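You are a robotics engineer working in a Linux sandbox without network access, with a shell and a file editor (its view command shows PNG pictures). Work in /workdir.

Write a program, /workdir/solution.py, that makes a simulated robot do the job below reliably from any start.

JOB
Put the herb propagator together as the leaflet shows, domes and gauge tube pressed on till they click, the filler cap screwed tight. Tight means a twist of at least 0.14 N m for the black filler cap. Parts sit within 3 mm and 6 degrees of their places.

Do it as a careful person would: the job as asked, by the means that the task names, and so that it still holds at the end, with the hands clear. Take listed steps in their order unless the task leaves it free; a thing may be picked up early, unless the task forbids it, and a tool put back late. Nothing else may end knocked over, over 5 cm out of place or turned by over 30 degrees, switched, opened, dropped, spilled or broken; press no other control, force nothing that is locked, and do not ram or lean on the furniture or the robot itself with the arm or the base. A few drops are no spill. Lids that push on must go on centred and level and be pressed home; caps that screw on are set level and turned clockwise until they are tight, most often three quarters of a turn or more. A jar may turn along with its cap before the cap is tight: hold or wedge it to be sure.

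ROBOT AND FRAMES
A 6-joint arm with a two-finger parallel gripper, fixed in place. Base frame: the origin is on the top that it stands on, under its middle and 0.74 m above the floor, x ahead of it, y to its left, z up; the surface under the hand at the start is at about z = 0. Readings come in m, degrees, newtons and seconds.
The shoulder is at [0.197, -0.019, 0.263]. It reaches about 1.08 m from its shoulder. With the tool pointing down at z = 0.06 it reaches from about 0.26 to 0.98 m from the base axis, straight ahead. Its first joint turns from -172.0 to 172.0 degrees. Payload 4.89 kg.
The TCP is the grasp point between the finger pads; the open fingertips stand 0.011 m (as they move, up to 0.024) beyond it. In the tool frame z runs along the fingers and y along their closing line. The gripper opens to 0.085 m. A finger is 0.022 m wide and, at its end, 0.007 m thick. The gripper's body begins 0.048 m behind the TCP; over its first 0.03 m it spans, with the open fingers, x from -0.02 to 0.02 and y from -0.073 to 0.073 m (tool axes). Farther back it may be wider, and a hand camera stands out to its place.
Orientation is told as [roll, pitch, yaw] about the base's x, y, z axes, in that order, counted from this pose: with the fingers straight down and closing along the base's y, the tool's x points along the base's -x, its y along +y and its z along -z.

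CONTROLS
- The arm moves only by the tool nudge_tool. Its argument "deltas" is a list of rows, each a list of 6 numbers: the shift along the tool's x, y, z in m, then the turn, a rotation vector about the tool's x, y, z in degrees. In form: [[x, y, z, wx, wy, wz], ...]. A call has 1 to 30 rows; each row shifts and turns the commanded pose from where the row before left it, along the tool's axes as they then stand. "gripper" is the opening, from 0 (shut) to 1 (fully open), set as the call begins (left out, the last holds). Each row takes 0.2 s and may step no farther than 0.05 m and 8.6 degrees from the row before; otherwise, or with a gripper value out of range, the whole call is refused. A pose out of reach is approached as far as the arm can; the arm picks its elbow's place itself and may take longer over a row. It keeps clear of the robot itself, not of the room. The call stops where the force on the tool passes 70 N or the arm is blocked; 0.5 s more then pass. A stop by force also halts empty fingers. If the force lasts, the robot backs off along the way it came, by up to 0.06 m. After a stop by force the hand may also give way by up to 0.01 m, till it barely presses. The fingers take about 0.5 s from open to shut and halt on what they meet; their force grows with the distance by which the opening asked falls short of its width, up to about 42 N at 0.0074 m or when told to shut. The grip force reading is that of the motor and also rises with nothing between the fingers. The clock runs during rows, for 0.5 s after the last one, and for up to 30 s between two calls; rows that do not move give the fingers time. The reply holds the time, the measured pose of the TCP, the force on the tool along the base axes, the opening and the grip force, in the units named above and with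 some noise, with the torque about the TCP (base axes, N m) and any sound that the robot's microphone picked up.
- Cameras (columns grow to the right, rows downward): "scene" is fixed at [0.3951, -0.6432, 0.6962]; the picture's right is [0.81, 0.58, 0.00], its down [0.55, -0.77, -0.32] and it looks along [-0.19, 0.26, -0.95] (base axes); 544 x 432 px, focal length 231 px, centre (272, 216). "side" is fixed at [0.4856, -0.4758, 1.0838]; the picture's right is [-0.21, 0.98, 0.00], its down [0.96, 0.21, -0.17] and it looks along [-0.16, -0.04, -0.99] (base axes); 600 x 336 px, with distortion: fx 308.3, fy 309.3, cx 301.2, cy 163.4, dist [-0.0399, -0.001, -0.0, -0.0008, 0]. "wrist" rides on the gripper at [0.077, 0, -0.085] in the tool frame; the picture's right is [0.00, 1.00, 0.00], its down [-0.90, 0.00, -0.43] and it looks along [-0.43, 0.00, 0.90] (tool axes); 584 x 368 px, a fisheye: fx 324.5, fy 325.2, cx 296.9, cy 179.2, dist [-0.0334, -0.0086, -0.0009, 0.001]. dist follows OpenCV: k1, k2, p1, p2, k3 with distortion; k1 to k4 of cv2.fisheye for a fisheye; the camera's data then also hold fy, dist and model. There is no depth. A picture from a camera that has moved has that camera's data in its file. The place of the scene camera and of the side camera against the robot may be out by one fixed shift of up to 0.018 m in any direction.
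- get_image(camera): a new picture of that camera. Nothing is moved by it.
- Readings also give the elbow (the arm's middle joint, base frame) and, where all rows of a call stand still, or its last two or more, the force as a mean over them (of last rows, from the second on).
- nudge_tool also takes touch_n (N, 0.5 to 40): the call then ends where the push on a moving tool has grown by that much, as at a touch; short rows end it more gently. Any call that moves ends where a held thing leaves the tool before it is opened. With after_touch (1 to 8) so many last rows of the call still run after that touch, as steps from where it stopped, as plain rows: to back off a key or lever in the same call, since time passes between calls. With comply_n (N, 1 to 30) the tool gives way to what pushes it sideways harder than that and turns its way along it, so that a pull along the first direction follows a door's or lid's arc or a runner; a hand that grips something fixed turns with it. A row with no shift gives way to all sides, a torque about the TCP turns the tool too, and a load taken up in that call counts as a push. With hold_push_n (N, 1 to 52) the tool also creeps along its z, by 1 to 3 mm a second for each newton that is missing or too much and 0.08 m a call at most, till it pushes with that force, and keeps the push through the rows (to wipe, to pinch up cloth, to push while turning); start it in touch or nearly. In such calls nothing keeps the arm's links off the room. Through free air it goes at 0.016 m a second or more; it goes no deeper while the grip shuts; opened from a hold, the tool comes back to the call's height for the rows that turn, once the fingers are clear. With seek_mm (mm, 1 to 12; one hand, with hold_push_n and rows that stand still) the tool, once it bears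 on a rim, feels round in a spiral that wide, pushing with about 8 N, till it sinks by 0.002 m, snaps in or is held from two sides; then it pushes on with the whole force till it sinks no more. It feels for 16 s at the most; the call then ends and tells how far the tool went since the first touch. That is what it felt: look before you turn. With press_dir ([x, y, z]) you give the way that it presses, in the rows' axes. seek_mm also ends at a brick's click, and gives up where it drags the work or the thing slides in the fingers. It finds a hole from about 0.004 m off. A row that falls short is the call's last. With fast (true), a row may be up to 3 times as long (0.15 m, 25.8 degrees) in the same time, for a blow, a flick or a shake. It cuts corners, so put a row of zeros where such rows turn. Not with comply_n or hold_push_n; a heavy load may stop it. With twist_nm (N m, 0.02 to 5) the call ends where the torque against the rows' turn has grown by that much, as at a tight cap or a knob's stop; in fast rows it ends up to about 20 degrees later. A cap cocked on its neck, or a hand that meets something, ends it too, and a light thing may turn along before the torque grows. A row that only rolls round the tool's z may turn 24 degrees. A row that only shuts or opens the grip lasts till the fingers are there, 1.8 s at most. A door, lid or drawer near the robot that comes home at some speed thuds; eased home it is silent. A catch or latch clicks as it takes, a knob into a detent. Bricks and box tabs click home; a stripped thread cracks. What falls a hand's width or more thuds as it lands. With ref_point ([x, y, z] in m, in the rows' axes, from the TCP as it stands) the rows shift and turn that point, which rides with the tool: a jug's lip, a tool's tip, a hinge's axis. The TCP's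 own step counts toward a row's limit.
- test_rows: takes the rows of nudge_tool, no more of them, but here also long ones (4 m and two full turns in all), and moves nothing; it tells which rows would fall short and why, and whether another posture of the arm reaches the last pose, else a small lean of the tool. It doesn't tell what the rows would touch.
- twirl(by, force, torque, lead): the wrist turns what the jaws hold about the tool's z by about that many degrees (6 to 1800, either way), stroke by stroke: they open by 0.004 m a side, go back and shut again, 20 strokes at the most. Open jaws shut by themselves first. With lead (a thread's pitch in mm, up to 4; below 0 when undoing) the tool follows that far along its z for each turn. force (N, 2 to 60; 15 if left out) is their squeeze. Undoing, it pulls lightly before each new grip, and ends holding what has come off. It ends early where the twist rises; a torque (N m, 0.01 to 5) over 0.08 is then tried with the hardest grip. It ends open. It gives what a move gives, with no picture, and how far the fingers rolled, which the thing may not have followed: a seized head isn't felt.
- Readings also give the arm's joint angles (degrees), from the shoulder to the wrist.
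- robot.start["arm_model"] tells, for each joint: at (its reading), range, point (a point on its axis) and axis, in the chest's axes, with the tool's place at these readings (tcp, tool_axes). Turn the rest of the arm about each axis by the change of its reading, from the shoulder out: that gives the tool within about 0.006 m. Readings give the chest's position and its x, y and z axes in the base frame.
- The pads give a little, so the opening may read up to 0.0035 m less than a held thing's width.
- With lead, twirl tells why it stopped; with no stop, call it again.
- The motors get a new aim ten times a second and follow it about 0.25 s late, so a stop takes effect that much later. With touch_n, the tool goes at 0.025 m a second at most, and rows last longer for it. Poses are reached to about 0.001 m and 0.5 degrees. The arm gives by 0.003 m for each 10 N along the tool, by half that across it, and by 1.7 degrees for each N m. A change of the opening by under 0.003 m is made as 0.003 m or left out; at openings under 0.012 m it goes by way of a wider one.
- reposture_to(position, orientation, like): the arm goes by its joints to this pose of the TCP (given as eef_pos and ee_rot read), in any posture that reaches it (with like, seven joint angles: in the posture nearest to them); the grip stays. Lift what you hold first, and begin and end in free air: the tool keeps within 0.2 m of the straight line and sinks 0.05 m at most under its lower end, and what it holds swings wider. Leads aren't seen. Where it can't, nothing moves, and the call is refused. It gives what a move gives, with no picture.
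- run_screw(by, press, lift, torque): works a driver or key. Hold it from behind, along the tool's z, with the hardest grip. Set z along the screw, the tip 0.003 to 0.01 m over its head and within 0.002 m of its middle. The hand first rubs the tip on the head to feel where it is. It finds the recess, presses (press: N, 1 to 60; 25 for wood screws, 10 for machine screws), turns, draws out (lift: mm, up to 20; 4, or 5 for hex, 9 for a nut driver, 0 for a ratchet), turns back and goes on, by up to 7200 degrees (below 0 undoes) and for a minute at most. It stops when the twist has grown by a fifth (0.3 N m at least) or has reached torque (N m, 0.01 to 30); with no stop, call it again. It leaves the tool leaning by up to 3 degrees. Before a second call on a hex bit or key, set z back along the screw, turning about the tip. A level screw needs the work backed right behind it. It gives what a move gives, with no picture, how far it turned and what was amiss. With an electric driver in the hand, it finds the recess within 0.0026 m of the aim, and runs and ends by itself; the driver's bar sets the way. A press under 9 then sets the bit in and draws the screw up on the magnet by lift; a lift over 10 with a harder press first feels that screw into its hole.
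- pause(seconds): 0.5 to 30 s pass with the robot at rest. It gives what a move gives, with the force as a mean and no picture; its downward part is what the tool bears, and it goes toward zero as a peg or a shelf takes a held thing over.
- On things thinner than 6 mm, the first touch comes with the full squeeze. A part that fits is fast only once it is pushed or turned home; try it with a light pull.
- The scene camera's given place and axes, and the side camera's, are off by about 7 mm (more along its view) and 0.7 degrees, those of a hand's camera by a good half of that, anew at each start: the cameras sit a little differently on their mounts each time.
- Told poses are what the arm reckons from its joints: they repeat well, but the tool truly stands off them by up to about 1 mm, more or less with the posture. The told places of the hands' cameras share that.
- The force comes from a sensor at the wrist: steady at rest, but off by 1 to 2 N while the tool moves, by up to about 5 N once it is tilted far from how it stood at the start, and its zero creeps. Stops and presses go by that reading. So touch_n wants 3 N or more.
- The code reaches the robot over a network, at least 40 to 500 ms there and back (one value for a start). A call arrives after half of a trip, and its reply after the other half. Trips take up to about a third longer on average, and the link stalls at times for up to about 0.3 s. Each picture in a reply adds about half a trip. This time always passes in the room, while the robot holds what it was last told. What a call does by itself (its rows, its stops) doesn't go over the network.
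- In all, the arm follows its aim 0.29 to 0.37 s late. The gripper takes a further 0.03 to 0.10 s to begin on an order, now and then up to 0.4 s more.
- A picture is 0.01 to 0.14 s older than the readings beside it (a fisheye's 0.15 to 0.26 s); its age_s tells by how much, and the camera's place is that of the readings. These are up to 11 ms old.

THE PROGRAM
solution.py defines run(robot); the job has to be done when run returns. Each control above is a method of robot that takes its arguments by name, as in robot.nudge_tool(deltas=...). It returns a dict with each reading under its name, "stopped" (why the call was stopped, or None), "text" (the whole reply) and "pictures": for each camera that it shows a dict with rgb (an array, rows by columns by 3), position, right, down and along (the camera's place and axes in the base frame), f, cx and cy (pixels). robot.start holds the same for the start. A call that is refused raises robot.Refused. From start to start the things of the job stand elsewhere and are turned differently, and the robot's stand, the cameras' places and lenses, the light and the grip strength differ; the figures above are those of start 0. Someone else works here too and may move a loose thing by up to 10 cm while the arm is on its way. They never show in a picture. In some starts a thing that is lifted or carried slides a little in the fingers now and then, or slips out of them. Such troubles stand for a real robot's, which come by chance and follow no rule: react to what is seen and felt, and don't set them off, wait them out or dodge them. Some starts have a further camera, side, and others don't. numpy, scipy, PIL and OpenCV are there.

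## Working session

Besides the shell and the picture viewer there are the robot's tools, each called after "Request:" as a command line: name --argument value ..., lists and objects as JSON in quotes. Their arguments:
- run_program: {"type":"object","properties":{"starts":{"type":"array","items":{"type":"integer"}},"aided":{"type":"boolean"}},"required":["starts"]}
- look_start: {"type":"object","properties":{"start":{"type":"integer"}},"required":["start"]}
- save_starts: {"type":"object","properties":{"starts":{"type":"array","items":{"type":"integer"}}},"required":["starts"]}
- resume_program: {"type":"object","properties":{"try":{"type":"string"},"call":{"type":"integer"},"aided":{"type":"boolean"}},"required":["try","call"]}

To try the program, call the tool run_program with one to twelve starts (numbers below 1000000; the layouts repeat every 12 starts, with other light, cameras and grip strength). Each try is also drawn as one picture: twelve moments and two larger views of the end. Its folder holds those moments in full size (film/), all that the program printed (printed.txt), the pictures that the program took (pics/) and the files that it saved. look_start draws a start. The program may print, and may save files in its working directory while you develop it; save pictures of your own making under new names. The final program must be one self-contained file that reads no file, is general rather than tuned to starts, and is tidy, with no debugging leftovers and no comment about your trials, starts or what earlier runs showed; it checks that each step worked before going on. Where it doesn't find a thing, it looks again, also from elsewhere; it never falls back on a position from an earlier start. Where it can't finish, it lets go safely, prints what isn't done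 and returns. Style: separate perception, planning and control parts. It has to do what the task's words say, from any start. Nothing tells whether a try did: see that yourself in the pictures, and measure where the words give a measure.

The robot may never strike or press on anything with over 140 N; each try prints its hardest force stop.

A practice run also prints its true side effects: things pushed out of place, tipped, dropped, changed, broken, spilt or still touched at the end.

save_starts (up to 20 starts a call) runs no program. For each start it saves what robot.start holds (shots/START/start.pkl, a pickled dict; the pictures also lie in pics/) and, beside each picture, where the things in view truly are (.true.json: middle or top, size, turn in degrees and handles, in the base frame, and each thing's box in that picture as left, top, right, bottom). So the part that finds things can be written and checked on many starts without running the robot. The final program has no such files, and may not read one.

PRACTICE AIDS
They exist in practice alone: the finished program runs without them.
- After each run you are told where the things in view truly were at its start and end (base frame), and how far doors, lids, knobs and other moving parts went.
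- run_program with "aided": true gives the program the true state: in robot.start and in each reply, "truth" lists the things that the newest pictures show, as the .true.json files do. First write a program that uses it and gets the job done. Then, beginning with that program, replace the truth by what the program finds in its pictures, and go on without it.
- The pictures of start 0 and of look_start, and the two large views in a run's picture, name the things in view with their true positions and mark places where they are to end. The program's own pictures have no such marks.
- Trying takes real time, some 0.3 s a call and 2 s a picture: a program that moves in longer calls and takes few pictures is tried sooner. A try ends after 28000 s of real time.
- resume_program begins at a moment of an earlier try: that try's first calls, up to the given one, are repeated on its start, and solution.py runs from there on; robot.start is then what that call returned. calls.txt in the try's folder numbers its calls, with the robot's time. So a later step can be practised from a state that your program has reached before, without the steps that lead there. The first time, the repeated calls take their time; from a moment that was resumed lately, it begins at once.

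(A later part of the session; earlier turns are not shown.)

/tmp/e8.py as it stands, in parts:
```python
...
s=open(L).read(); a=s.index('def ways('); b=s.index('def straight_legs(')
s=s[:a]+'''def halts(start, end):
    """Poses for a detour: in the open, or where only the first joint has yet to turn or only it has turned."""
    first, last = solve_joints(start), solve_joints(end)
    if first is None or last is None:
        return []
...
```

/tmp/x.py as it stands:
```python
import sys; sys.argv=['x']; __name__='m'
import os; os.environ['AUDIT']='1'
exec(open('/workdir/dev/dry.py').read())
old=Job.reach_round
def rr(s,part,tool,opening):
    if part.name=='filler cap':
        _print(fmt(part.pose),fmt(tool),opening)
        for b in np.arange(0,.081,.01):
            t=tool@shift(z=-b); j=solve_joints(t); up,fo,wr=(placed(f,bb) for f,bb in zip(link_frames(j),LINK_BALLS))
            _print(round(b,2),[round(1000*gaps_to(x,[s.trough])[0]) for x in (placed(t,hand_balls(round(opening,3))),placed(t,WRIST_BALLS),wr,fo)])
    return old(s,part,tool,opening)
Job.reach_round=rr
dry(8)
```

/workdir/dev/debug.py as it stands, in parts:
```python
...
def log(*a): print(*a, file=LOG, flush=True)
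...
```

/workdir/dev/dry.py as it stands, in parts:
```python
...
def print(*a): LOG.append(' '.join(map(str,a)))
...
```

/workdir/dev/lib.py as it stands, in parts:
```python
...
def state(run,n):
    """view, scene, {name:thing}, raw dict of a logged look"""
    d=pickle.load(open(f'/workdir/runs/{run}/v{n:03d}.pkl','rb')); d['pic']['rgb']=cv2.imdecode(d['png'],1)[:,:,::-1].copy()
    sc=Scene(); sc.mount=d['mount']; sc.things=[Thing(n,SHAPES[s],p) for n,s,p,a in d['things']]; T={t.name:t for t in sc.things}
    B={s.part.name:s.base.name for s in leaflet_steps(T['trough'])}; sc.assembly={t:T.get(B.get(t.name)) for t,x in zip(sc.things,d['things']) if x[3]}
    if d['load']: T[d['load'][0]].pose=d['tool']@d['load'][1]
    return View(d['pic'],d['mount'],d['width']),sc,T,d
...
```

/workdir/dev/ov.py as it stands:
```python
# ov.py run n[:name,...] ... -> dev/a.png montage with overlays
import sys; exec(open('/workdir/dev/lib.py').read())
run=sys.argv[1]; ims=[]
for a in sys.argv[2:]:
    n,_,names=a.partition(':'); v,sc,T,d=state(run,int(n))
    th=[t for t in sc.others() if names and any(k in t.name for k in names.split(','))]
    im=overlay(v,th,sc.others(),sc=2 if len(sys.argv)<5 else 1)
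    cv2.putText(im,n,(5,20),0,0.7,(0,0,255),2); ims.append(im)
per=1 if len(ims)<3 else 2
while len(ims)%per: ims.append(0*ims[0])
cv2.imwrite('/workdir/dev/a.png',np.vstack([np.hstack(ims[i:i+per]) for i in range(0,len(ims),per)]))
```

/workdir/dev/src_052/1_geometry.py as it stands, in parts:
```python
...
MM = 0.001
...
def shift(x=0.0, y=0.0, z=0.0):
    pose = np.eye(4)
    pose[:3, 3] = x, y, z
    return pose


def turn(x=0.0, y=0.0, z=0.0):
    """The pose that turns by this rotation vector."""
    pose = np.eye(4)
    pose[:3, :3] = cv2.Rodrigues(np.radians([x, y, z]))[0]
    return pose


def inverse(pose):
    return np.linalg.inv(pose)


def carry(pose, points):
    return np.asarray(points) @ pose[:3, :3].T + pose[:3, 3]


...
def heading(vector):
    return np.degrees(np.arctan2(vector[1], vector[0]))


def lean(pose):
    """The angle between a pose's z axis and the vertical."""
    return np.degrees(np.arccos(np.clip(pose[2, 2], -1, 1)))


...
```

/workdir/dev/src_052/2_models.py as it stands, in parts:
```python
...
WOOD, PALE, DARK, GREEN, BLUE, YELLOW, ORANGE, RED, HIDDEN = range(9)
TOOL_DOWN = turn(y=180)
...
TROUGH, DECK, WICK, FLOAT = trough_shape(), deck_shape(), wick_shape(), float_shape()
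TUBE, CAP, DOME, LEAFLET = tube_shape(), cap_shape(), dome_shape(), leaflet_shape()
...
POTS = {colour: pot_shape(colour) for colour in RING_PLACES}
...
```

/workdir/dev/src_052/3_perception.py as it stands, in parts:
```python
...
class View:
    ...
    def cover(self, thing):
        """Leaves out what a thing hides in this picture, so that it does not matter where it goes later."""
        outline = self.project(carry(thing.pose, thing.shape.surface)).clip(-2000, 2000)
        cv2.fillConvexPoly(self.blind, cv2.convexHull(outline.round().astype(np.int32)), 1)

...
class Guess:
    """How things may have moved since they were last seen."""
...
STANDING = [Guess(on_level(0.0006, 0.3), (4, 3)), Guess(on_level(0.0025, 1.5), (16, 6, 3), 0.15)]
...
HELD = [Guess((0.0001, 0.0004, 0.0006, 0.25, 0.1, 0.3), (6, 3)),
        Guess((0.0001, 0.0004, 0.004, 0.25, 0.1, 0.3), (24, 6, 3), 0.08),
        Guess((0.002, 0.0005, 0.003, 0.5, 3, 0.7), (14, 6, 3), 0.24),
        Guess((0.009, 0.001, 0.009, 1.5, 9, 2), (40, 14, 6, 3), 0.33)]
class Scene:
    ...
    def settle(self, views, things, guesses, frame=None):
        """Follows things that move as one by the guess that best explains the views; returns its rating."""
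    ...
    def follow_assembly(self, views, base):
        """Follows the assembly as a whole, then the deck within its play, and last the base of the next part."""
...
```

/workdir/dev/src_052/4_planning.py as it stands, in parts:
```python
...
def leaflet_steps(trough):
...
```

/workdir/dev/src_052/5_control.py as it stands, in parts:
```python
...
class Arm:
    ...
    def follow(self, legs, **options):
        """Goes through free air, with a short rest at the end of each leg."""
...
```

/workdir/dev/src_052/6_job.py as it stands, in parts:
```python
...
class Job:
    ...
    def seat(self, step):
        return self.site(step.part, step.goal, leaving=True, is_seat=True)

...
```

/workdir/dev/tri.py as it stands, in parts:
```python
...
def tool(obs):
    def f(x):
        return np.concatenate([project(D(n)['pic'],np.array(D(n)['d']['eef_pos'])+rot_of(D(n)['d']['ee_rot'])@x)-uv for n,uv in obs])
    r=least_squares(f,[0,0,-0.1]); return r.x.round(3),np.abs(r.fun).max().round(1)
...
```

```bash
cd /workdir && awk '/== pot deck/,/== orange/' runs/052_start118/log.txt | cut -c1-125 | head -90
```

```text
== pot deck call 95
  look 27 (146.6 -442.8 124.6 | h90.1 lean0.1) call 97 t194 real202
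    search pot deck 0.75 (143.7 -459.7 0.0 | h90.2 lean0.0)  0.9s
    fit filler cap 1 0.14/0.90 >0.75 -2.9 3.1 -0.0 
  grasp pot deck 1 (143.6 -452.2 30.8 | h-179.8 lean0.0) gap7.0
  look 28 (144.1 -452.1 65.9 | h180.0 lean0.3) call 101 t203 real206
    fit pot deck 1 0.97 >0.97 -0.4 0.2 0.1 
  look 29 (143.8 -451.8 30.5 | h180.0 lean0.3) call 103 t206 real208
    fit pot deck 1 0.96 >0.96 -0.2 0.0 -0.0 
  look 30 (143.8 -451.8 30.6 | h180.0 lean0.3) call 106 t211 real211
    fit pot deck 1 0.77/0.90 >0.77 1.1 -0.1 1.2 
    width 28.0
  look 31 (420.3 -552.7 136.6 | h110.0 lean0.1) call 109 t216 real215
    fit pot deck 1 0.84/0.84 >0.84 0.6 0.4 0.0 -0.1 0.1 0.1 
    fit trough 3 0.94 >0.94 -0.7 1.8 0.0 
  look 32 (419.4 -550.3 110.1 | h110.1 lean0.4) call 112 t222 real219
    fit pot deck 1 0.80/0.80 >0.80 -0.1 0.2 0.4 -0.0 0.1 -0.1 
    fit trough 3 0.97 >0.97 -0.0 0.2 -0.0 
    stop: row 4: touch by as much as was asked; the com | heard None (419.3 -550.7 76.5 | h110.1 lean0.3) [-0.1, 0.2, 0.3] w2
    bears at -0.1
  look 33 (419.0 -550.7 156.6 | h110.1 lean0.3) call 121 t242 real228
    fit trough 3 0.95 >0.95 0.1 -0.4 0.0 
    fit pot deck 1 0.98 >0.98 -0.3 -0.3 -0.1 
== gauge tube call 122
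  look 34 (354.7 -269.5 127.0 | h119.9 lean0.0) call 124 t246 real231
    search gauge tube 0.90 (338.8 -288.4 12.3 | h0.9 lean90.0)  0.7s
    fit filler cap 1 0.12/0.86 >0.71 2.8 -4.8 0.0 
    fit dome orange pot 1 0.84 >0.84 -0.4 -1.3 0.0 
  grasp gauge tube 8 (384.6 -287.6 29.1 | h-179.1 lean45.0) gap4.7
  look 35 (409.7 -286.3 54.6 | h-179.2 lean44.9) call 128 t254 real235
    fit gauge tube 1 0.93 >0.93 -0.9 -0.3 -0.2 
  look 36 (384.2 -287.5 29.7 | h-179.2 lean44.9) call 130 t257 real236
    fit gauge tube 1 0.86 >0.86 -0.0 -0.1 -0.0 
  look 37 (384.3 -287.5 29.7 | h-179.2 lean44.9) call 133 t262 real238
    fit gauge tube 1 0.81 >0.81 -0.3 -0.5 0.0 
    width 24.8
  look 38 (501.8 -500.6 143.7 | h125.9 lean44.9) call 136 t270 real245
    fit gauge tube 1 0.75/0.76 >0.75 0.6 0.5 0.3 0.1 -0.1 0.1 
    fit trough 4 0.60/0.68 >0.60 -0.3 -2.5 -0.1 
    fit trough 3 0.57/0.85 >0.77 1.4 -2.0 1.0 
    fit pot deck 1 0.65/0.69 >0.65 -0.0 -0.2 0.1 
  look 39 (387.3 -567.6 370.5 | h-117.0 lean0.0) call 139 t277 real250
  look 40 (387.3 -567.5 370.1 | h153.0 lean0.1) call 142 t281 real252
  look 41 (387.1 -568.3 370.0 | h63.1 lean0.1) call 145 t286 real255
  look 42 (387.4 -568.2 369.8 | h-26.9 lean0.0) call 148 t291 real258
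    search pot deck 0.69 (412.7 -552.9 46.3 | h21.2 lean0.0)  4.9s
    fit trough 4 0.82 >0.82 -0.1 0.1 -0.0 
!!! gauge tube: the trough is no longer where it was
  look 43 (505.7 -498.0 143.6 | h110.8 lean45.3) call 152 t304 real271
    fit gauge tube 1 0.85/0.84 >0.85 0.7 0.3 2.2 0.1 -0.2 0.1 
    fit trough 4 0.57/0.68 >0.57 -0.2 -2.6 -0.3 
    fit trough 3 0.74/0.58 >0.74 0.1 -0.6 0.1 
    fit pot deck 1 0.62/0.62 >0.62 0.2 -0.6 0.0 
  look 44 (506.0 -501.7 112.7 | h110.8 lean45.2) call 158 t315 real278
    fit gauge tube 1 0.80/0.80 >0.80 0.1 0.1 0.2 0.0 0.0 0.0 
    fit trough 4 0.57/0.58 >0.57 0.2 -0.3 0.3 
    fit trough 3 0.58/0.65 >0.58 -0.2 0.0 0.1 
    fit pot deck 1 0.56/0.58 >0.56 0.1 -0.2 -0.0 
    stop: row 17: touch by as much as was asked; the co | heard None (505.3 -502.0 105.6 | h110.8 lean45.2) [-0.6, 2.0, -2.1]
    bears at 9.7
    stop: row 14: touch by as much as was asked; the co | heard None (504.3 -500.6 105.6 | h110.8 lean45.2) [-0.1, 2.1, -2.3]
    bears at 9.7
    stop: row 10: touch by as much as was asked; the co | heard None (505.7 -503.8 106.5 | h110.8 lean45.2) [-0.5, 1.4, -1.6]
    bears at 10.6
    stop: row 13: touch by as much as was asked; the co | heard None (503.4 -500.4 105.8 | h110.7 lean45.2) [0.0, 1.8, -2.0] 
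    bears at 9.9
    stop: row 11: touch by as much as was asked; the co | heard None (507.4 -502.0 106.6 | h110.8 lean45.2) [-0.8, 1.8, -1.1]
    bears at 10.7
    stop: row 13: touch by as much as was asked; the co | heard None (504.6 -503.5 106.6 | h110.8 lean45.2) [-0.4, 2.0, -1.4]
    bears at 10.7
    stop: row 12: touch by as much as was asked; the co | heard None (506.3 -501.1 106.0 | h110.8 lean45.2) [-0.6, 1.8, -2.0]
    bears at 10.1
    stop: row 15: touch by as much as was asked; the co | heard None (504.8 -501.6 104.7 | h110.7 lean45.2) [0.1, 2.3, -1.8] 
    bears at 8.8
    press 10 {'seek_mm': 4} [ 1.7  1.4 -8.1] [-0.33, 2.76, 5.05]
    stop: None | heard snap (506.8 -500.8 95.6 | h107.1 lean47.3) [-5.4, 13.0, 21.1] w24.0
    press 20 {} [ 0.3 -0.6 -1. ] [-5.04, 12.81, 17.96]
  look 45 (490.2 -443.4 150.3 | h107.1 lean47.4) call 211 t437 real347
    fit trough 4 0.53/0.57 >0.53 -0.1 -0.1 0.4 
    fit trough 3 0.51/0.57 >0.51 -0.2 0.3 0.1 
    fit pot deck 1 0.60/0.59 >0.60 -0.2 -0.5 0.0 
== filler cap call 212
  look 46 (290.6 -357.1 123.2 | h90.0 lean0.2) call 214 t442 real350
    search filler cap 0.90 (288.7 -374.6 0.0 | h-0.0 lean0.0)  0.2s
    fit dome orange pot 1 0.75/0.81 >0.75 -0.7 0.3 -0.0 
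  grasp filler cap 0 (288.7 -374.6 28.2 | h105.0 lean0.0) gap5.0
  look 47 (289.0 -374.1 62.9 | h105.0 lean0.0) call 218 t449 real354
    fit filler cap 1 0.93 >0.93 -0.3 -0.1 -0.0 
  look 48 (288.1 -373.9 28.4 | h105.0 lean0.0) call 220 t453 real357
    fit filler cap 1 0.82 >0.82 0.0 -0.1 -0.0 
```

```bash
cd /workdir && grep calibrate runs/052_start118/log.txt; python3 dev/ov.py 052_start118 43:trough,deck,tube 44:trough,deck,tube; for r in runs/048_* runs/052_*; do awk -v r=$r '/^==/{if(n>2)printf "%s %s:%d; ", substr(r,10), p, n; n=0; p=$2" "$(NF-3)} /bears/{n++} END{if(n>2)printf "%s %s:%d; ", substr(r,10), p, n}' $r/log.txt; done
```

```text
  calibrate 0.98 [-3.42  3.3  15.46 -0.05  0.69 -0.9 ] (386.0 -563.1 0.0 | h21.3 lean0.0) 
start101 pot pot:4; start104 float ==:4; start104 gauge gauge:3; start104 filler filler:3; start104 dome orange:3; start105 float ==:7; start105 gauge gauge:3; start105 dome orange:8; start106 gauge gauge:6; start96 dome blue:4; start97 gauge gauge:7; start98 gauge gauge:3; start108 dome blue:3; start109 pot pot:5; start112 gauge gauge:6; start116 filler filler:9; start117 dome yellow:7; start118 gauge gauge:8; 
```

View /workdir/dev/a.png

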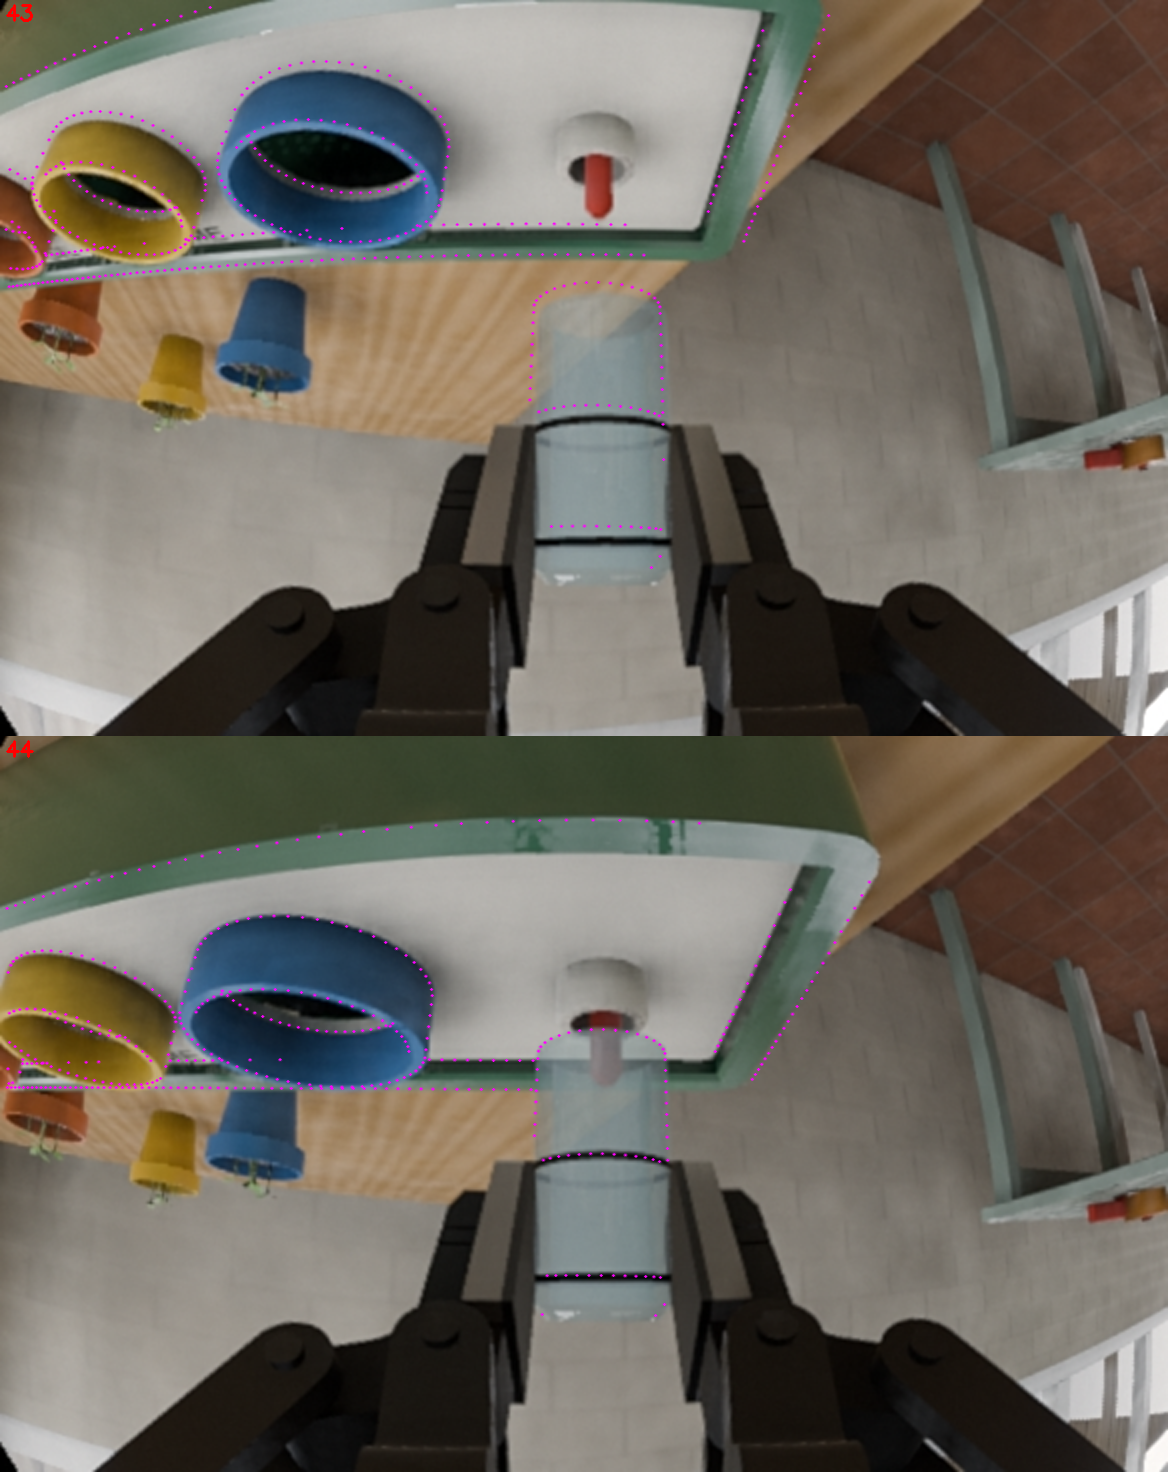

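```bash
cd /workdir && cat > dev/seat.py <<'E'
# relative error (load vs base) at line-up for variants, from aided logs
import sys,re; exec(open('/workdir/dev/lib.py').read())
KEY={TROUGH:'trough',DECK:'deck',TUBE:'tube',CAP:'cap',DOME:'dome',FLOAT:'float',WICK:'wick',POTS[ORANGE]:'orange',POTS[YELLOW]:'yellow',POTS[BLUE]:'blue'}
def cases(runs,part):
    for r in runs:
        for d in sorted(glob.glob(f'/workdir/runs/{r}_*')):
            if not os.path.exists(d+'/log.txt'): continue
            cur=None; looks=[]; done=set()
            for l in open(d+'/log.txt'):
                if l.startswith('=='): cur=l[3:].split(' call')[0]; looks=[]
                elif l.startswith('  look'): looks.append(int(l.split()[1]))
                elif 'width' in l or l.startswith('!!!'): looks=[]
                elif 'bears' in l and len(looks)>=2 and cur and part in cur and cur not in done:
                    done.add(cur); yield d.split('/')[-1],looks[:],cur
def terr(t,d):
    c=[x['centre'] for x in d['truth'] if KEY[t.shape] in x['name']]
    return None if not c else min((t.middle-x for x in c),key=np.linalg.norm)
def evaluate(run,looks,name,follow):
    v,sc,T,d=state(run,looks[0])
    if not d['load'] or d['load'][0]!=name: return None
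    step=next(s for s in leaflet_steps(T['trough']) if s.part.name==name); base=T[step.base.name]; th=T[name]; in_tool=d['load'][1]; views=[]
    for n in looks:
        v,_,_,d=state(run,n); tool=d['tool']; th.pose=tool@in_tool; views.append(v)
        sc.settle([v],[th],HELD,shift(*tool[:3,3])@turn(z=heading(tool[:3,1])-90)); in_tool=inverse(tool)@th.pose; v.cover(th)
        r=follow(sc,views[:1]+views[1:][-1:],base)
    a,b=terr(th,d),terr(base,d)
    if a is None or b is None: return None
    off=np.array(step.seat)*MM-base.shape.middle; tr=[x for x in d['truth'] if KEY[base.shape] in x['name']][0]
    ahead=turn(z=-(heading(tool[:3,1])+90))
    return lean(tool@TOOL_DOWN),r,1000*carry(ahead,a),1000*carry(ahead,b),1000*d['mount'][2,3]
def v0(sc,views,base): return sc.follow_assembly(views,base)
def vz(z):
    def f(sc,views,base):
        global STANDING; old=STANDING; STANDING=[Guess((g.spread[0],g.spread[1],z,0,0,g.spread[5]),g.reaches,g.handicap) for g in old]
        try: return sc.follow_assembly(views,base)
        finally: STANDING=old
    return f
if __name__=='__main__':
    R=[]
    for run,looks,name in cases(sys.argv[2:],sys.argv[1]):
        res=[evaluate(run,looks,name,f) for f in (v0,vz(0.0006))]
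        if res[0] and res[1]:
            R.append([[x[0],x[1],*(x[2]-x[3]),*x[2],*x[3]] for x in res])
    R=np.array(R); np.save('/tmp/seat.npy',R); np.set_printoptions(precision=2)
    for lo,hi in ((0,20),(20,50)):
        S=R[(R[:,0,0]>=lo)&(R[:,0,0]<hi)]
        if len(S):
            print('lean',lo,len(S))
            for k in (0,1): print(' rating %.2f'%S[:,k,1].mean(),'rel mean',S[:,k,2:5].mean(0),'sd',S[:,k,2:5].std(0),'| load',S[:,k,5:8].mean(0),S[:,k,5:8].std(0),'| base',S[:,k,8:].mean(0),S[:,k,8:].std(0))
E
OMP_NUM_THREADS=1 timeout 560 python3 dev/seat.py tube 030 032 035 039 043 047 049 050 051
```

```text
lean 0 4
 rating 0.97 rel mean [-0.38 -0.04  0.14] sd [0.39 0.18 0.81] | load [ 0.37  0.41 -0.06] [0.3  0.46 0.81] | base [ 0.75  0.45 -0.2 ] [0.4  0.62 0.  ]
 rating 0.98 rel mean [-0.45 -0.06 -0.01] sd [0.39 0.19 0.71] | load [ 0.37  0.41 -0.06] [0.3  0.46 0.81] | base [ 0.81  0.47 -0.05] [0.43 0.63 0.1 ]
lean 20 51
 rating 0.90 rel mean [0.08 0.05 1.01] sd [1.05 0.66 0.88] | load [ 0.08 -0.17  0.81] [0.78 0.57 0.88] | base [ 0.   -0.23 -0.2 ] [1.   0.66 0.  ]
 rating 0.93 rel mean [0.15 0.06 1.05] sd [0.74 0.6  1.01] | load [ 0.08 -0.17  0.81] [0.78 0.57 0.88] | base [-0.07 -0.24 -0.24] [0.73 0.61 0.42]
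```

```bash
cd /workdir; ls; ls src dev; cat dev/build.sh; wc -l src/*; diff -r src dev/src_052 && echo same
```

```text
dev
pics
runs
shots
solution.py
src
start0
dev:
V7.pkl
V7b.pkl
a.png
ask.py
b.png
b1.py
base.py
bench.py
build.sh
c.png
cam.py
cases.txt
cls.py
col.py
crop.py
ctx.sh
d1.py
d2.py
d3.py
debug.py
dig.sh
drop.py
dry.py
edit.py
exp.py
f1.py
f2.py
f3.py
fails.sh
fake.py
feas.py
fit.py
hist.py
last_debug.py
lay0.pkl
lay1.pkl
lay10.pkl
lay11.pkl
lay2.pkl
lay3.pkl
lay4.pkl
lay5.pkl
lay6.pkl
lay7.pkl
lay8.pkl
lay9.pkl
leaf.py
lib.py
m_scene.png
m_side.png
m_wrist.png
marg.py
mech.py
mk.py
mkresume.py
mont.py
mt.py
mv.py
open.py
ov.py
own.py
pk.py
plan_view.py
pole.py
probe.py
r.py
raw.py
seat.py
sec.sh
shapefit.py
shv.py
shv2.py
src_040
src_048
src_052
stat1.py
stat2.py
state.py
surv.py
surv2.py
t.py
t2.py
t3.py
t4.py
t5.py
t6.py
tab.py
top.py
tri.py
var1.py
w1.py
why.py
why2.py
why3.py

src:
1_geometry.py
2_models.py
3_perception.py
4_planning.py
5_control.py
6_job.py
#!/bin/bash
cd /workdir; cat src/[1-6]_*.py > solution.py
for x in "$@"; do cat dev/$x.py >> solution.py; done
python3 -m py_compile solution.py && rm -rf __pycache__
   174 src/1_geometry.py
   204 src/2_models.py
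   669 src/3_perception.py
   535 src/4_planning.py
    98 src/5_control.py
   523 src/6_job.py
  2203 total
same
```

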